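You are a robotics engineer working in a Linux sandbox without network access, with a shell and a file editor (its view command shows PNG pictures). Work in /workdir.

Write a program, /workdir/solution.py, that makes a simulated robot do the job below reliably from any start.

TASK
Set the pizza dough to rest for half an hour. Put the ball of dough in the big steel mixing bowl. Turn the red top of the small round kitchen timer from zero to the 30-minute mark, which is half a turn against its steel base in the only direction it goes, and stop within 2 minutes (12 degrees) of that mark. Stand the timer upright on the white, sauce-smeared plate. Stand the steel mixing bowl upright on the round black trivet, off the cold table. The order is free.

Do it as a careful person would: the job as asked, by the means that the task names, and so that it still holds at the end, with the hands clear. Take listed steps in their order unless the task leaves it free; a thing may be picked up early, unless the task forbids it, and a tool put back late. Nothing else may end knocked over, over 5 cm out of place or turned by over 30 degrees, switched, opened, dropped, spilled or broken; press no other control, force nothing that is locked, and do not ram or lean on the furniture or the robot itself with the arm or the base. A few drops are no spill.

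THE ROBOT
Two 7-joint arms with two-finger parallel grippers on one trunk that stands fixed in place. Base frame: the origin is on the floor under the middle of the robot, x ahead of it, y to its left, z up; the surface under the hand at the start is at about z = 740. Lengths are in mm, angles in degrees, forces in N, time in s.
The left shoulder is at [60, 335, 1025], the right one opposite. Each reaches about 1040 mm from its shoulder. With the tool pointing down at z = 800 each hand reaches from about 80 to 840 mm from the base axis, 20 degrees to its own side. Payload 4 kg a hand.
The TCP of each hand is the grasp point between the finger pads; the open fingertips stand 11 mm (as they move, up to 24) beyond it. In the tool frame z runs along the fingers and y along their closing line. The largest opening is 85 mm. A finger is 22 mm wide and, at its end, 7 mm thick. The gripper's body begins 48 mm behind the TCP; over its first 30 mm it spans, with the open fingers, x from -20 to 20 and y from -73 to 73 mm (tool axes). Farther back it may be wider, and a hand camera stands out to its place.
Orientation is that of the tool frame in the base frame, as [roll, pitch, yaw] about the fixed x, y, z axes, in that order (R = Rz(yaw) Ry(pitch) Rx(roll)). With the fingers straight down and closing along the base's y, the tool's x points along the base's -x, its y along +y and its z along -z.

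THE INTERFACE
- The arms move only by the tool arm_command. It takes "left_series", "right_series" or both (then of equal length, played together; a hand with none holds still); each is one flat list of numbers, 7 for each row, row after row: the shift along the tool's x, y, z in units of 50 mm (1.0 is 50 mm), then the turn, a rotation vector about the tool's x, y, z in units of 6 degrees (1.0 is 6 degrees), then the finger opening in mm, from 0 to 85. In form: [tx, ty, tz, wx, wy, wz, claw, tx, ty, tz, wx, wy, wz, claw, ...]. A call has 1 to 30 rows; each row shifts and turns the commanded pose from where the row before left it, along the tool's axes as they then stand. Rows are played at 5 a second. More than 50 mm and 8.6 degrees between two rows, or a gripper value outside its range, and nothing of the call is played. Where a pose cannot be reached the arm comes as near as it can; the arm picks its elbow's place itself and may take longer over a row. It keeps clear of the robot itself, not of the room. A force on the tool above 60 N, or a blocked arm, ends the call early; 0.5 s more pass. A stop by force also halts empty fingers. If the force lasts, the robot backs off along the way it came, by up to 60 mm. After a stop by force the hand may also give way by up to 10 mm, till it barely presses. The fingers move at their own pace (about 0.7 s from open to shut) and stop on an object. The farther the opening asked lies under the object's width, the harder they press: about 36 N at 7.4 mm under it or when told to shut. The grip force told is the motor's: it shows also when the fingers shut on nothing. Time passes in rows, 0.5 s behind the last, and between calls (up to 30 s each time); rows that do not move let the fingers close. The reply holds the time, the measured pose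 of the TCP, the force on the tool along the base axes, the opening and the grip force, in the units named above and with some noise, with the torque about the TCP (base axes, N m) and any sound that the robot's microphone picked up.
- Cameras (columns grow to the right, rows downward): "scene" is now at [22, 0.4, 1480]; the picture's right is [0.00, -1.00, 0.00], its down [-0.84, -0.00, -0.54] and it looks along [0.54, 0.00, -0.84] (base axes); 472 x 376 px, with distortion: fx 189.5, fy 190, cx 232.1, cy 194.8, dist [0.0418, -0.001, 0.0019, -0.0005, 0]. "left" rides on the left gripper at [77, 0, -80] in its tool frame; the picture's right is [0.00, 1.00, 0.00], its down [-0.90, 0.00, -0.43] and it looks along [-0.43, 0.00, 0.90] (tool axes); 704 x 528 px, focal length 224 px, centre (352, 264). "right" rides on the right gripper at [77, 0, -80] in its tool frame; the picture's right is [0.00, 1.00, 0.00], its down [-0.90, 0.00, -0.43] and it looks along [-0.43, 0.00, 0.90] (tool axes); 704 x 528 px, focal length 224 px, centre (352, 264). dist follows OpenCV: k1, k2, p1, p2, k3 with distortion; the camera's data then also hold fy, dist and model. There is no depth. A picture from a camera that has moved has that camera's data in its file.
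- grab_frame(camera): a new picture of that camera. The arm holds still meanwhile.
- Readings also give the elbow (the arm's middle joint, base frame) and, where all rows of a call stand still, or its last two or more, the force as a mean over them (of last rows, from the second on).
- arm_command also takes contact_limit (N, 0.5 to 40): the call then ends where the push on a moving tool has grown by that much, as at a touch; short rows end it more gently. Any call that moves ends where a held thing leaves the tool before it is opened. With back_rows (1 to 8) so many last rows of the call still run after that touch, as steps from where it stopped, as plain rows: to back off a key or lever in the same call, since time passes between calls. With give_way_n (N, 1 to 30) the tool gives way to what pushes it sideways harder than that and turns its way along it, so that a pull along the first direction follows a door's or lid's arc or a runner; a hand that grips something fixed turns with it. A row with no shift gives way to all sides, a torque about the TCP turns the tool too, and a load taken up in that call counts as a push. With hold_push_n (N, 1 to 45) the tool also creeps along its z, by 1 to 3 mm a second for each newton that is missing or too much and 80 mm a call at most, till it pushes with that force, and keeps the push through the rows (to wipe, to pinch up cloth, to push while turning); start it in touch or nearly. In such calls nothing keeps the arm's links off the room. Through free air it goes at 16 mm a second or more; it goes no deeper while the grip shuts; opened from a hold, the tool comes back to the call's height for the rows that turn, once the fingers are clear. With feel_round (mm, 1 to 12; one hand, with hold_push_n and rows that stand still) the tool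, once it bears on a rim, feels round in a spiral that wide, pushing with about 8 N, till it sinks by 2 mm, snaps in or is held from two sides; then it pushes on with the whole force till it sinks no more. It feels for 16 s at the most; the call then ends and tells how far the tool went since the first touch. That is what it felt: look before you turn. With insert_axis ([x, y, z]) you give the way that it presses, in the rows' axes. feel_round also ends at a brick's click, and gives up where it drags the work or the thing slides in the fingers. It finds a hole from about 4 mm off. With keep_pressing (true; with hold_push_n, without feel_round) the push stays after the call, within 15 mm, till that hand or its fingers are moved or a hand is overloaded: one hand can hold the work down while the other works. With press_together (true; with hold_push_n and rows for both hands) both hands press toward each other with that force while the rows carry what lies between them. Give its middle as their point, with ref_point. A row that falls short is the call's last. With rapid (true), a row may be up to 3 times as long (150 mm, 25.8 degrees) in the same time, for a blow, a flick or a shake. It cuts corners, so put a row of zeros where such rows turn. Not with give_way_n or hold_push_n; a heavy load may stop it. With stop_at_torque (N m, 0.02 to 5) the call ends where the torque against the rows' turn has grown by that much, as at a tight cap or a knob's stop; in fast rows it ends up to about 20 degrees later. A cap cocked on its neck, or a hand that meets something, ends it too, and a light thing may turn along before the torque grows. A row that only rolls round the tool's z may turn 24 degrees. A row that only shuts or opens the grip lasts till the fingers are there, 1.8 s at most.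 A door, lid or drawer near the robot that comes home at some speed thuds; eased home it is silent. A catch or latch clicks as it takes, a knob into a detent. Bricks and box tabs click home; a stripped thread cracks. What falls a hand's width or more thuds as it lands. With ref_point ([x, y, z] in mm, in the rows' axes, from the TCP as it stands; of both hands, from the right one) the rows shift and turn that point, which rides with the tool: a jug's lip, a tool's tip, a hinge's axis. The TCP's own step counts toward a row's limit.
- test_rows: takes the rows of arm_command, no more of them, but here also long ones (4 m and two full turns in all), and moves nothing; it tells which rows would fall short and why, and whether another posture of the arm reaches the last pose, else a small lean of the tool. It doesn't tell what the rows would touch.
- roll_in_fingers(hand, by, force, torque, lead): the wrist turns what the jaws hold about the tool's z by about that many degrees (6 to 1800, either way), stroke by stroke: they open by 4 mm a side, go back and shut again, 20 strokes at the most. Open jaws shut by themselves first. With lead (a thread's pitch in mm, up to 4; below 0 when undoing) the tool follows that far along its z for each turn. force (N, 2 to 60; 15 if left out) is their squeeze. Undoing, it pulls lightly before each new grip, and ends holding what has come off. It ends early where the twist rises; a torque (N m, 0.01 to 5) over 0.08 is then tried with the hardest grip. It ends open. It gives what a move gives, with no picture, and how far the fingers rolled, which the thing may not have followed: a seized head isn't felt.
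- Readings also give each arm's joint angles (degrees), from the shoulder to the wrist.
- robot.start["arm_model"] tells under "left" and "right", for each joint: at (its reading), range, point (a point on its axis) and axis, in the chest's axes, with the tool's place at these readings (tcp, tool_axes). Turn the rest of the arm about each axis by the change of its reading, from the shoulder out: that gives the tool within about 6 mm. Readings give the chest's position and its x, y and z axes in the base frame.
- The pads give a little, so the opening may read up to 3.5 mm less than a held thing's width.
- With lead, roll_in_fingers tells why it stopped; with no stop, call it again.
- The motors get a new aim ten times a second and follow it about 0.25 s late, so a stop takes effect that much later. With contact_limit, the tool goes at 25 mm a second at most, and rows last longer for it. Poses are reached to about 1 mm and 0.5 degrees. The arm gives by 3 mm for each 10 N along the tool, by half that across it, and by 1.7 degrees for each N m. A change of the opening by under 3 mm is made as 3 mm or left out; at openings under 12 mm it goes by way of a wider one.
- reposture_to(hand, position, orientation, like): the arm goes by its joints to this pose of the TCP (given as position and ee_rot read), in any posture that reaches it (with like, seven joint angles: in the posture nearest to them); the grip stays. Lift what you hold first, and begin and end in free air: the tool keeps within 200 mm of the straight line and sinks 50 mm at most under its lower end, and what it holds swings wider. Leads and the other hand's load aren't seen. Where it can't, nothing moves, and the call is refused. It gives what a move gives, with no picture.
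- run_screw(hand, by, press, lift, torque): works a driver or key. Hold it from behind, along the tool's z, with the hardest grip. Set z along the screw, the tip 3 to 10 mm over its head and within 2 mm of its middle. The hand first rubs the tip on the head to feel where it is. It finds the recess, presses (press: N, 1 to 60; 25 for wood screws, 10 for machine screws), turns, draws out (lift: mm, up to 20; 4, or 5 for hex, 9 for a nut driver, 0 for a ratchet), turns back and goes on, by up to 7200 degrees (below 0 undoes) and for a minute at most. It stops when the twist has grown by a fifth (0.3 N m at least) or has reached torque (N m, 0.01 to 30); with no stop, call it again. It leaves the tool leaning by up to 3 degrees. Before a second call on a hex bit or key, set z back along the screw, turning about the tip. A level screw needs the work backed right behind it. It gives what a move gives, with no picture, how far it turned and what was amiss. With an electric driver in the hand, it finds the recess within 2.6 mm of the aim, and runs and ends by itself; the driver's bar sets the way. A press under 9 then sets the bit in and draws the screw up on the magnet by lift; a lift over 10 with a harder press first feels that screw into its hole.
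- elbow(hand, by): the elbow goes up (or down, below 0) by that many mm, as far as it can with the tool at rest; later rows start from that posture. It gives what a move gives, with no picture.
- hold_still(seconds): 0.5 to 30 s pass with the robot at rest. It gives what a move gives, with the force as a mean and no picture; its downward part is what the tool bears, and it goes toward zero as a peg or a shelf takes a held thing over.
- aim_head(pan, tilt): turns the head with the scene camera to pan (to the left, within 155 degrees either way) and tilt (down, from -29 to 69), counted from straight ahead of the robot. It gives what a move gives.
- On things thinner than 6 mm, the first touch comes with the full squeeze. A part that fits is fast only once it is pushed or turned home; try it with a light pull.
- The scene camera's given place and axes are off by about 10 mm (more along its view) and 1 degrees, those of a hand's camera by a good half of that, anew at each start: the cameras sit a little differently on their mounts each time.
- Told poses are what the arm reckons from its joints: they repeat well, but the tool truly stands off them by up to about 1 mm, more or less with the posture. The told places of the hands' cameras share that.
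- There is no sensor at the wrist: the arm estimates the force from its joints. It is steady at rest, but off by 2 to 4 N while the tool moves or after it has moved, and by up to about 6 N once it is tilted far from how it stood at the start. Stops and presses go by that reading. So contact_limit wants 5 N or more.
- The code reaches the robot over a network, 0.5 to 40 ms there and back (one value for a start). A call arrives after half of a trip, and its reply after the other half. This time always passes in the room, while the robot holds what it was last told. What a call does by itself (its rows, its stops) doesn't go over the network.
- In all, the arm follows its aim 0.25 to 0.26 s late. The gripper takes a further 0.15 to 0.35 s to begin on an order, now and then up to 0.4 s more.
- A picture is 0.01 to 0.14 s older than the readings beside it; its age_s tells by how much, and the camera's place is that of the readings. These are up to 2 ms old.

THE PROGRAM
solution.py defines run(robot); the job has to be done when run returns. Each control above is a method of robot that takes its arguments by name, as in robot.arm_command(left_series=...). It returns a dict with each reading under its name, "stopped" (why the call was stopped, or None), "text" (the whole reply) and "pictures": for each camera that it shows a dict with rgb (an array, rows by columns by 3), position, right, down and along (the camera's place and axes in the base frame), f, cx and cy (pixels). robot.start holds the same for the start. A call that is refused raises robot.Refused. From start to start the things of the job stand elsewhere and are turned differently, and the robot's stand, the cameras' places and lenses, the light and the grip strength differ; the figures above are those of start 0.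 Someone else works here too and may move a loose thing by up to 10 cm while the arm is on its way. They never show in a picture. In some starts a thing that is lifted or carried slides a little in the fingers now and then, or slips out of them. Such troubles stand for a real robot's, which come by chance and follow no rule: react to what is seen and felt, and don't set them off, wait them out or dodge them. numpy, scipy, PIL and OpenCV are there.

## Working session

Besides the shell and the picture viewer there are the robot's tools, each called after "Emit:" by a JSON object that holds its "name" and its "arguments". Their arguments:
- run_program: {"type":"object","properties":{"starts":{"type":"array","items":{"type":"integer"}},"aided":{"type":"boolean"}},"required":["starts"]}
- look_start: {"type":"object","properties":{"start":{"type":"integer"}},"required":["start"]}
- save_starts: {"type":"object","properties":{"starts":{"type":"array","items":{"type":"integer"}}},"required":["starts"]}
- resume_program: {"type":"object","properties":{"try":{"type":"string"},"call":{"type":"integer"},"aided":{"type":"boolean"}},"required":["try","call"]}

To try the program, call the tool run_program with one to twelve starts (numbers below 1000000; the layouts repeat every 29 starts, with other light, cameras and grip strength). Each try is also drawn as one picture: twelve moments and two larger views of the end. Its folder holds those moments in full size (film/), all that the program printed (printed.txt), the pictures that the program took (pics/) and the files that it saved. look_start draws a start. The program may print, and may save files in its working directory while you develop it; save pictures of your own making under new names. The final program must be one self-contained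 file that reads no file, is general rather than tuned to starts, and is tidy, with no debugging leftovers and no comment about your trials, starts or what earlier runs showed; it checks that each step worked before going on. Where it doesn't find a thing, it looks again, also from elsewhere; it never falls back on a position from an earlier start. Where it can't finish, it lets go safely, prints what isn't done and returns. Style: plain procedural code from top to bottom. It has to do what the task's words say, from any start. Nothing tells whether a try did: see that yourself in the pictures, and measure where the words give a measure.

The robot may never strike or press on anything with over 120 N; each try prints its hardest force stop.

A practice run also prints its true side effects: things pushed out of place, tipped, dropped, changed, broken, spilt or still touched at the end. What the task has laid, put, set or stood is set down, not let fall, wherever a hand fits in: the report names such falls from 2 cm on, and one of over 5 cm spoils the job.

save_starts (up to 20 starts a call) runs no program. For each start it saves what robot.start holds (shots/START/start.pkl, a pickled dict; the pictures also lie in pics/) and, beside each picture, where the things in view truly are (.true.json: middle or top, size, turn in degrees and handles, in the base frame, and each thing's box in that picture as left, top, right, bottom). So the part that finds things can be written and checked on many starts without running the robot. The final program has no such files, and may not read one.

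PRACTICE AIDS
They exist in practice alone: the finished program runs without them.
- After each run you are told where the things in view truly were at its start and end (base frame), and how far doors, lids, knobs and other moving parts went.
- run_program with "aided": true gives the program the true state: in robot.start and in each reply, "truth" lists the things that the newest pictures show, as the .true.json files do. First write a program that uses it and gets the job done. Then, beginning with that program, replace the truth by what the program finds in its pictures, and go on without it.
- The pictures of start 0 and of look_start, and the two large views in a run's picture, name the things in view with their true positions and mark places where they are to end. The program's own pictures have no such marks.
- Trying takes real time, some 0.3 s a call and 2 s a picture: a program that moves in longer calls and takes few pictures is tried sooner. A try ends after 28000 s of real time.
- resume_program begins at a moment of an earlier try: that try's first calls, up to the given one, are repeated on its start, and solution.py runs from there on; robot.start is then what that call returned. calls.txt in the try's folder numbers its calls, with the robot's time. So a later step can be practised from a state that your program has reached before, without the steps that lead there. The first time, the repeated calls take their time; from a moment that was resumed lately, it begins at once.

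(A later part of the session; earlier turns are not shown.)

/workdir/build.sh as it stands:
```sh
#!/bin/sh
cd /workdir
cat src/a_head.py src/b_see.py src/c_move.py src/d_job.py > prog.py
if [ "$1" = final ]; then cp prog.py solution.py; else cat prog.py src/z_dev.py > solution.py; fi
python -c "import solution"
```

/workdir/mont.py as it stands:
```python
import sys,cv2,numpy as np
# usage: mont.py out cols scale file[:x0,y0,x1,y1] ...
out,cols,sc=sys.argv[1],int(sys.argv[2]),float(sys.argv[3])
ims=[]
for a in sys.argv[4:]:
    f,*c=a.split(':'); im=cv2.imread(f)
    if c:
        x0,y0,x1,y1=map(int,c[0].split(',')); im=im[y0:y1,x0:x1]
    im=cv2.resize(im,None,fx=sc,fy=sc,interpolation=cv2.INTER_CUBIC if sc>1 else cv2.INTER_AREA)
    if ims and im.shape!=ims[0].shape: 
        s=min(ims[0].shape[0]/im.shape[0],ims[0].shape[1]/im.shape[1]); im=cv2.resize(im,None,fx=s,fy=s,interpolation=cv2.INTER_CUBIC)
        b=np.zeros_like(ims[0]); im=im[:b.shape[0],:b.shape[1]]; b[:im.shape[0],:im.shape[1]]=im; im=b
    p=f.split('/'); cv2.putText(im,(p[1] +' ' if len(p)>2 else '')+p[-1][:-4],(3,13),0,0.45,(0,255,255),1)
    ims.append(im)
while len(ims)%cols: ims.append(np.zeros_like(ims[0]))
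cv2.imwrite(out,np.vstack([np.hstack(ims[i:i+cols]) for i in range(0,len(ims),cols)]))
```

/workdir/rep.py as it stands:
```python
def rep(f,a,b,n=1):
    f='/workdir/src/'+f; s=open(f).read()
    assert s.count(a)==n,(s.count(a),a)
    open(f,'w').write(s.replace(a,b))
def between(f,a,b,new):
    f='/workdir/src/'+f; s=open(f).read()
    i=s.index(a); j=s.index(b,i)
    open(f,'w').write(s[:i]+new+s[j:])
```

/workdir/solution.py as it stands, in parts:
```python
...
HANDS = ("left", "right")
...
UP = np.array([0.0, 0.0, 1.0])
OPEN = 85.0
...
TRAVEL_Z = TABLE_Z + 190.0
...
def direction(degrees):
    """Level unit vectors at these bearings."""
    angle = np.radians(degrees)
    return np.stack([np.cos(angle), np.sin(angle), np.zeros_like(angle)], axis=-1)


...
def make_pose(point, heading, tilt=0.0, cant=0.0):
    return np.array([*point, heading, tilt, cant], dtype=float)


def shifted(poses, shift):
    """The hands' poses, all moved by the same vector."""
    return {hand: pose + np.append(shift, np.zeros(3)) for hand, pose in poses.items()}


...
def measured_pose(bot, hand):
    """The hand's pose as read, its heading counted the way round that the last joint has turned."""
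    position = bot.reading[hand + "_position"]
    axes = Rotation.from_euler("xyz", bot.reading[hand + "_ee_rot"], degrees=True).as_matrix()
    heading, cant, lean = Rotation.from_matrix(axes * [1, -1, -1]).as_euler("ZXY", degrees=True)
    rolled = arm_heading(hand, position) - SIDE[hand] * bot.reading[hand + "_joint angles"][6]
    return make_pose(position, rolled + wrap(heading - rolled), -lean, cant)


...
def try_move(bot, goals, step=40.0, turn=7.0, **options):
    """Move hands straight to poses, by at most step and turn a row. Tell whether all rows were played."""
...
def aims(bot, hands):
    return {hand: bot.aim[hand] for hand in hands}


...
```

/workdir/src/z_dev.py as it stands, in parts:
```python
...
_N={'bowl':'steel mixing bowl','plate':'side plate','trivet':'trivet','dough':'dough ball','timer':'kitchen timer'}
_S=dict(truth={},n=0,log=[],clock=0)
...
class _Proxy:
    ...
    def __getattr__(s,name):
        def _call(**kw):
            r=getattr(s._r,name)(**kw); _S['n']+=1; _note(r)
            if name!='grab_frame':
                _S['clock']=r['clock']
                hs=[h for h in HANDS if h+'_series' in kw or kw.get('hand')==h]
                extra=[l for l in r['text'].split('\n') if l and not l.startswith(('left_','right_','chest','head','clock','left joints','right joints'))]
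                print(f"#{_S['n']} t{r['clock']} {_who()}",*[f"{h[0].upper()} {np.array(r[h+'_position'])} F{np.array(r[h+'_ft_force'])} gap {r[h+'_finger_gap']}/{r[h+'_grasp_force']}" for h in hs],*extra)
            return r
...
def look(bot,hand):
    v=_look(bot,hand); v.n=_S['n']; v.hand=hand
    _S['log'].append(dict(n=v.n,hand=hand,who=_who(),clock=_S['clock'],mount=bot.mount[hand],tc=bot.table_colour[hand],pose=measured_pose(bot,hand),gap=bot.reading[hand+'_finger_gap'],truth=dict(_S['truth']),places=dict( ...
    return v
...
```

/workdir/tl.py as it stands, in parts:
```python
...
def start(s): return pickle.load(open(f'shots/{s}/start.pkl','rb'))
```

```bash
cd /workdir && sed -n 29,34p runs/011_start19/calls.txt && python - <<'E'
from rep import *
rep('z_dev.py',"""gap {r[h+'_finger_gap']}/{r[h+'_grasp_force']}\"""","""gap {r[h+'_finger_gap']}/{r[h+'_grasp_force']}"+(f" J{np.array(r[h+'_joint angles'])}" if _S.get('J') else '')+\"\"""")
E
cat > xhead.py <<'E'

def _bot(robot,opening={}):
    bot = SimpleNamespace(robot=robot, reading=robot.start, opening={**dict.fromkeys(HANDS, OPEN),**opening}, aim={},
                          mount={h:np.zeros(6) for h in HANDS}, table_colour={h:np.ones(3)*190 for h in HANDS}, places={}, taken_at={}, carried_at=TRAVEL_Z, timer_read=(0.0, 0.0))
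    bot.aim = {hand: measured_pose(bot, hand) for hand in HANDS}
    _S['J']=True
    return bot
def _t(*ks):
    for k in ks: print('      T',{a:b for a,b in _S['truth'].get(_N[k],{}).items() if a not in ('size',)})
def _rel(bot,hands,v,**kw): return try_move(bot,shifted(aims(bot,hands),np.array(v,float)),**kw)
def _wait(bot,h,n): bot.reading=bot.robot.arm_command(**{h+'_series':[0,0,0,0,0,0,bot.opening[h]]*n})
E
cat > x1.py <<'E'
def _run(robot):
    bot=_bot(robot,{'left':30}); L=['left']
    print(robot.start['text'])
    _wait(bot,'left',3); _t('dough'); look(bot,'left'); look(bot,'right')
    bot.opening['left']=20
    for k in range(3):
        _rel(bot,L,[0,0,25],step=12); _t('dough')
    print(bot.reading['text'])
    _wait(bot,'left',3); look(bot,'left'); look(bot,'right')
    for k in range(3):
        _rel(bot,L,[-36,10,0],step=12); _t('dough')
    for k in range(4):
        _wait(bot,'left',5); _t('dough')
    look(bot,'left'); look(bot,'right')
E
./build.sh && cat xhead.py x1.py >> solution.py
```

```text
29 56.0 s grab_frame
30 56.8 s arm_command
31 59.5 s arm_command
32 61.4 s arm_command
33 65.1 s arm_command
34 68.2 s arm_command
```

Emit:
{"name": "resume_program", "arguments": {"try": "011_start19", "call": 32, "aided": true}}

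```text
start 19: the program ran to its end; ended at 78 s after 18 calls; force stops 0; side effects: dough ball is still touched; picture: runs/012_start19/film.png
truly, at the start (base frame, mm): dough ball middle [870.0, -50.0, 765.0]; steel mixing bowl middle [772.0, 242.0, 802.0], turned -4.0 degrees; dial middle [658.0, -27.0, 788.0], turned to 0.0 degrees (shut 0.0, open 355.0); kitchen timer middle [658.0, -27.0, 757.0], turned 125.0 degrees; side plate middle [580.0, -299.0, 750.0], turned -165.0 degrees; trivet middle [850.0, -230.0, 749.0], turned -90.0 degrees
truly, at the end (base frame, mm): dough ball middle [759.0, -20.0, 766.0]; steel mixing bowl middle [772.0, 242.0, 802.0], turned -4.0 degrees; dial middle [580.0, -302.0, 794.0], turned to 0.0 degrees (shut 0.0, open 355.0); kitchen timer middle [580.0, -302.0, 763.0], turned 102.0 degrees; side plate middle [580.0, -299.0, 750.0], turned -165.0 degrees; trivet middle [850.0, -230.0, 749.0], turned -90.0 degrees; sauce ladle middle [1070.0, -50.0, 770.0], turned -82.0 degrees; kitchen scale middle [840.0, -420.0, 749.0], turned -90.0 degrees; kitchen scale tare button middle [754.0, -475.0, 759.0], slid to -0.0 (shut 0.0, open 2.0); small glass bowl middle [1053.0, 298.0, 764.0], turned -90.0 degrees; pastry brush middle [1170.0, 110.0, 746.0], turned 0.0 degrees
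truly, parts that move: dial turns from 0 (shut) to 355 (open) degrees: 0 at the start, 0 to 0 on the way, 0 at the end; kitchen scale tare button slides from 0 (shut) to 2 (open) mm: -0 at the start, -0 to -0 on the way, -0 at the end
```

```bash
cd /workdir; d=$(ls -d runs/* | tail -1); grep -v '^ *$' $d/printed.txt | cut -c1-260; ls $d/pics | grep png
```

```text
clock: 61.4
left_position: [877.3, -54.5, 776.6]
left_ee_rot: [-179.8, -41.6, -25.2]
left_ft_force: [-4.6, 6.7, 17.7]
left_mean force: [-4.33, 5.22, 16.59]
left_wrist_torque: [-0.49, -0.44, -0.43]
left_finger_gap: 51.2
left_grasp_force: 17.6
left_joint angles: [22.7, 76.3, -9.1, 36.4, 14.9, 26.3, -7.2]
left_elbow: [439.0, 177.1, 1125.9]
right_position: [451.0, -431.1, 1059.6]
right_ee_rot: [-179.9, -25.0, 0.4]
right_ft_force: [0.6, -0.1, -1.0]
right_mean force: [0.63, -0.08, -0.91]
right_wrist_torque: [0.06, -0.15, 0.03]
right_finger_gap: 85.1
right_grasp_force: 0.0
right_joint angles: [-22.0, -2.2, -0.3, 111.8, -12.5, 47.8, 28.7]
right_elbow: [43.0, -329.0, 1445.0]
left joints allow a turn about the tool's z of: [200.0, -200.0]
chest position: [-0.3, 0.1, 1024.8]
chest axes: [[1.0, 0.0, 0.0007], [0.0, 1.0, -0.0001], [-0.0007, 0.0001, 1.0]]
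head pan, tilt: [-5.6, 44.4]
#1 t62.5  L [877.6 -54.4 777.3] F[-3.5  6.1 18.3] gap 37.6/20.2 J[22.7 76.1 -9.  37.  14.9 25.6 -7.3]
      T {'name': 'dough ball', 'centre': [876.0, -53.0, 763.0], 'corners': [[943.0, -49.0, 758.0], [845.0, 3.0, 762.0], [812.0, -60.0, 766.0], [906.0, -111.0, 758.0]], 'top_z': 800.0}
#4 t64.0  L [874.6 -52.7 782.7] F[0.1 4.9 2.7] gap 26.4/18.9 J[22.5 75.6 -9.6 36.1 14.6 28.4 -6.5]
      T {'name': 'dough ball', 'centre': [874.0, -52.0, 765.0], 'corners': [[942.0, -50.0, 759.0], [835.0, 2.0, 764.0], [808.0, -58.0, 765.0], [915.0, -106.0, 760.0]], 'top_z': 807.0}
#5 t65.7  L [870.7 -52.1 789.1] F[-1.1  3.4 -7.7] gap 24.1/12.2 J[ 22.4  75.  -10.2  35.6  14.2  30.8  -5.9]
      T {'name': 'dough ball', 'centre': [870.0, -52.0, 767.0], 'corners': [[938.0, -51.0, 758.0], [831.0, 2.0, 763.0], [803.0, -56.0, 765.0], [910.0, -106.0, 762.0]], 'top_z': 814.0}
#6 t67.2  L [867.4 -50.4 791.9] F[-2.4  3.2 -5.4] gap 23.1/9.7 J[ 22.4  74.8 -10.4  34.5  13.7  33.3  -5.4] stops so far: 1 stopped in row 3 (left hand): the arm was blocked; the commanded pose is now the measured one
      T {'name': 'dough ball', 'centre': [866.0, -50.0, 768.0], 'corners': [[935.0, -50.0, 758.0], [828.0, 4.0, 763.0], [799.0, -54.0, 765.0], [905.0, -105.0, 762.0]], 'top_z': 817.0}
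clock: 67.2
left_position: [867.4, -50.4, 791.9]
left_ee_rot: [179.5, -38.0, -25.0]
left_ft_force: [-2.4, 3.2, -5.4]
left_wrist_torque: [-0.54, -0.67, -0.18]
left_finger_gap: 23.1
left_grasp_force: 9.7
left_joint angles: [22.4, 74.8, -10.4, 34.5, 13.7, 33.3, -5.4]
left_elbow: [436.9, 181.0, 1136.1]
right_position: [451.6, -431.2, 1059.6]
right_ee_rot: [-179.9, -25.0, 0.4]
right_ft_force: [0.7, -0.1, -0.9]
right_wrist_torque: [0.09, -0.16, 0.04]
right_finger_gap: 85.1
right_grasp_force: 0.1
right_joint angles: [-22.0, -2.2, -0.3, 111.8, -12.5, 47.8, 28.7]
right_elbow: [43.0, -329.0, 1445.0]
left joints allow a turn about the tool's z of: [190.0, -190.0]
chest position: [0.3, 0.1, 1024.7]
chest axes: [[1.0, 0.0, -0.0001], [0.0, 1.0, 0.0], [0.0001, 0.0, 1.0]]
head pan, tilt: [-5.6, 44.4]
stops so far: 1
stopped in row 3 (left hand): the arm was blocked; the commanded pose is now the measured one
#7 t68.4  L [867.2 -50.2 791.7] F[-1.4  3.5 -2.3] gap 22.8/9.4 J[ 22.4  74.8 -10.4  34.6  13.7  33.3  -5.4] stops so far: 1
#10 t69.7  L [831.1 -39.6 792.1] F[2.9 1.3 0.1] gap 22.8/8.5 J[22.6 67.9 -8.  50.9 14.4 23.8 -9. ] stops so far: 1
      T {'name': 'dough ball', 'centre': [831.0, -40.0, 767.0], 'corners': [[901.0, -40.0, 758.0], [793.0, 15.0, 761.0], [763.0, -42.0, 762.0], [870.0, -95.0, 761.0]], 'top_z': 818.0}
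#11 t71.0  L [794.5 -29.6 792.3] F[ 0.6  2.8 -2.5] gap 22.4/8.5 J[ 23.7  62.6  -5.5  63.3  14.6  16.7 -11.8] stops so far: 1
      T {'name': 'dough ball', 'centre': [795.0, -30.0, 767.0], 'corners': [[865.0, -31.0, 759.0], [757.0, 25.0, 761.0], [727.0, -32.0, 761.0], [833.0, -85.0, 761.0]], 'top_z': 818.0}
#12 t72.3  L [757.8 -19.7 792. ] F[ 2.9  3.3 -1.6] gap 22.4/7.7 J[ 25.4  58.2  -2.7  74.   14.3  10.1 -14. ] stops so far: 1
      T {'name': 'dough ball', 'centre': [759.0, -20.0, 767.0], 'corners': [[829.0, -22.0, 759.0], [722.0, 36.0, 761.0], [691.0, -22.0, 760.0], [797.0, -76.0, 761.0]], 'top_z': 818.0}
#13 t73.9  L [758.1 -19.4 792. ] F[ 2.5  3.3 -1.3] gap 22.4/8.1 J[ 25.3  58.3  -2.8  73.9  14.3  10.2 -14. ] stops so far: 1
      T {'name': 'dough ball', 'centre': [759.0, -20.0, 766.0], 'corners': [[830.0, -22.0, 758.0], [722.0, 36.0, 760.0], [691.0, -22.0, 760.0], [797.0, -75.0, 761.0]], 'top_z': 818.0}
#14 t75.4  L [758.1 -19.4 792. ] F[ 2.4  3.4 -1.3] gap 22.4/7.6 J[ 25.3  58.2  -2.8  73.9  14.3  10.2 -14. ] stops so far: 1
      T {'name': 'dough ball', 'centre': [759.0, -20.0, 766.0], 'corners': [[830.0, -22.0, 758.0], [722.0, 36.0, 760.0], [691.0, -22.0, 760.0], [797.0, -75.0, 760.0]], 'top_z': 818.0}
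#15 t76.9  L [758.  -19.4 792. ] F[ 2.3  3.3 -1.3] gap 22.4/7.2 J[ 25.3  58.2  -2.8  73.9  14.3  10.2 -14. ] stops so far: 1
      T {'name': 'dough ball', 'centre': [759.0, -20.0, 766.0], 'corners': [[830.0, -22.0, 758.0], [722.0, 36.0, 760.0], [691.0, -22.0, 760.0], [797.0, -76.0, 760.0]], 'top_z': 818.0}
#16 t78.4  L [758.  -19.3 792.1] F[ 2.4  3.4 -1.2] gap 22.4/7.4 J[ 25.3  58.2  -2.8  73.9  14.3  10.2 -14. ] stops so far: 1
      T {'name': 'dough ball', 'centre': [759.0, -20.0, 766.0], 'corners': [[830.0, -22.0, 758.0], [722.0, 36.0, 760.0], [691.0, -22.0, 760.0], [797.0, -76.0, 760.0]], 'top_z': 818.0}
END clock 78.4 calls 18 cpu 0.9
045_left.png
046_right.png
052_left.png
053_right.png
062_left.png
063_right.png
```

```bash
cd /workdir && cat > x1.py <<'E'
def _run(robot):
    bot=_bot(robot,{'left':20}); L=['left']
    bot.aim['left']=make_pose([872.7,-52.2,752],-25,40)
    _wait(bot,'left',5)
    _rel(bot,L,[0,0,35],step=12)
    u=direction(-25.)
    _rel(bot,L,-120*u,step=15); _t('dough')
    _rel(bot,L,[0,0,60],step=12); _t('dough'); look(bot,'left'); look(bot,'right')
    for k in range(5):
        _rel(bot,L,30*u+8*UP,step=12); print('      aim',bot.aim['left'])
    _t('dough'); look(bot,'left'); look(bot,'right')
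    for k in range(3):
        _wait(bot,'left',5); _t('dough')
E
./build.sh && cat xhead.py x1.py >> solution.py
```

```text
(no output)
```

Emit:
{"name": "resume_program", "arguments": {"try": "011_start19", "call": 32, "aided": true}}

```text
start 19: the program ran to its end; ended at 80 s after 16 calls; force stops 0; side effects: dough ball is still touched; picture: runs/013_start19/film.png
truly, at the start (base frame, mm): dough ball middle [870.0, -50.0, 765.0]; steel mixing bowl middle [772.0, 242.0, 802.0], turned -4.0 degrees; dial middle [658.0, -27.0, 788.0], turned to 0.0 degrees (shut 0.0, open 355.0); kitchen timer middle [658.0, -27.0, 757.0], turned 125.0 degrees; side plate middle [580.0, -299.0, 750.0], turned -165.0 degrees; trivet middle [850.0, -230.0, 749.0], turned -90.0 degrees
truly, at the end (base frame, mm): dough ball middle [881.0, -57.0, 767.0]; steel mixing bowl middle [772.0, 242.0, 802.0], turned -4.0 degrees; dial middle [580.0, -302.0, 794.0], turned to 0.0 degrees (shut 0.0, open 355.0); kitchen timer middle [580.0, -302.0, 763.0], turned 102.0 degrees; side plate middle [580.0, -299.0, 750.0], turned -165.0 degrees; trivet middle [850.0, -230.0, 749.0], turned -90.0 degrees; sauce ladle middle [1070.0, -50.0, 770.0], turned -82.0 degrees; pepper bowl middle [1225.0, -50.0, 769.0], turned -90.0 degrees; pastry brush middle [1170.0, 110.0, 746.0], turned 0.0 degrees; oil ramekin middle [1055.0, -360.0, 763.0], turned -90.0 degrees; kitchen scale middle [840.0, -420.0, 749.0], turned -90.0 degrees; onion bowl middle [1230.0, -220.0, 769.0], turned -90.0 degrees; small glass bowl middle [1053.0, 298.0, 764.0], turned -90.0 degrees; kitchen scale tare button middle [754.0, -475.0, 759.0], slid to -0.0 (shut 0.0, open 2.0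)
truly, parts that move: dial turns from 0 (shut) to 355 (open) degrees: 0 at the start, 0 to 0 on the way, 0 at the end; kitchen scale tare button slides from 0 (shut) to 2 (open) mm: -0 at the start, -0 to -0 on the way, -0 at the end
```

```bash
cd /workdir; d=$(ls -d runs/* | tail -1); grep -v '^ *$' $d/printed.txt | cut -c1-220; python mont.py pics/a.png 2 1 $d/pics/*.png
```

```text
#1 t63.0  L [878.2 -54.3 777.8] F[-4.2  5.8 19.6] gap 31.4/23.4 J[22.5 76.3 -9.5 36.2 14.8 26.5 -6.6]
#2 t64.1  L [872.2 -52.  784.3] F[ 0.9  3.6 -3.1] gap 26.7/16.1 J[22.4 75.2 -9.8 36.5 14.4 29.  -6.3]
#3 t66.2  L [764.2  -1.9 787.2] F[ 2.2  2.1 -0.3] gap 24.1/11.6 J[ 23.9  58.2  -2.1  77.4  14.6   4.1 -13.2]
      T {'name': 'dough ball', 'centre': [764.0, -2.0, 766.0], 'corners': [[834.0, -2.0, 759.0], [726.0, 53.0, 762.0], [697.0, -6.0, 763.0], [804.0, -57.0, 763.0]], 'top_z': 812.0}
#4 t67.9  L [764.   -0.  846.6] F[-1.7  3.4 -5.4] gap 23.1/8.9 J[ 22.3  52.8  -5.   76.1  14.6  11.7 -11.7]
      T {'name': 'dough ball', 'centre': [764.0, -1.0, 822.0], 'corners': [[833.0, -1.0, 813.0], [725.0, 54.0, 815.0], [696.0, -4.0, 817.0], [803.0, -55.0, 818.0]], 'top_z': 872.0}
#7 t69.8  L [790.9 -14.6 855. ] F[-1.7  2.  -5.1] gap 22.8/8.0 J[ 21.9  55.7  -6.6  67.6  14.3  17.4 -10.5]
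      aim [791.1 -14.2 855.  -25.   40.    0. ]
#8 t70.9  L [817.4 -26.6 861.9] F[-3.4  4.9 -5.9] gap 22.8/7.3 J[21.6 59.1 -8.1 58.4 13.9 23.4 -8.8]
      aim [818.3 -26.8 863.  -25.   40.    0. ]
#9 t72.2  L [844.3 -39.3 870.5] F[-1.6  4.8 -6.1] gap 22.4/6.8 J[21.9 63.2 -9.2 47.5 13.4 30.1 -6.9]
      aim [845.5 -39.5 871.  -25.   40.    0. ]
#10 t74.1  L [870.2 -51.6 863.3] F[-0.1  3.4 -3.7] gap 22.4/5.9 J[ 22.6  70.2 -10.4  32.2  12.6  39.4  -4.3]
      aim [872.7 -52.2 879.  -25.   40.    0. ]
#11 t75.7  L [883.1 -58.5 802.9] F[-1.3  2.6 -1. ] gap 22.1/5.8 J[ 25.   87.2 -11.3   1.1  11.   57.1   0.4] stops so far: 1 stopped in row 3 (left hand): the arm was blocked; the commanded pose is now the measured one
      aim [883.1 -58.5 802.9 -25.6  34.6  -0.1]
      T {'name': 'dough ball', 'centre': [882.0, -58.0, 770.0], 'corners': [[952.0, -61.0, 761.0], [847.0, -2.0, 756.0], [815.0, -59.0, 758.0], [919.0, -114.0, 767.0]], 'top_z': 822.0}
#14 t77.3  L [882.4 -58.1 798.9] F[-0.4  2.1 -0.2] gap 22.1/5.5 J[ 25.   87.4 -11.3   1.2  11.   57.    0.4] stops so far: 1
      T {'name': 'dough ball', 'centre': [881.0, -57.0, 767.0], 'corners': [[951.0, -60.0, 756.0], [845.0, -1.0, 757.0], [813.0, -59.0, 759.0], [918.0, -113.0, 762.0]], 'top_z': 819.0}
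#15 t78.8  L [882.4 -58.1 798.9] F[-0.6  2.2 -0.6] gap 22.1/5.6 J[ 25.   87.4 -11.3   1.2  11.   57.    0.4] stops so far: 1
      T {'name': 'dough ball', 'centre': [881.0, -57.0, 767.0], 'corners': [[951.0, -60.0, 756.0], [845.0, -1.0, 757.0], [813.0, -59.0, 759.0], [918.0, -113.0, 761.0]], 'top_z': 819.0}
#16 t80.3  L [882.4 -58.1 799. ] F[-0.7  2.3 -0.6] gap 22.1/5.6 J[ 25.   87.4 -11.3   1.2  11.   57.    0.4] stops so far: 1
      T {'name': 'dough ball', 'centre': [881.0, -57.0, 767.0], 'corners': [[951.0, -60.0, 756.0], [845.0, -1.0, 757.0], [813.0, -59.0, 759.0], [918.0, -113.0, 761.0]], 'top_z': 819.0}
END clock 80.3 calls 16 cpu 0.7
```

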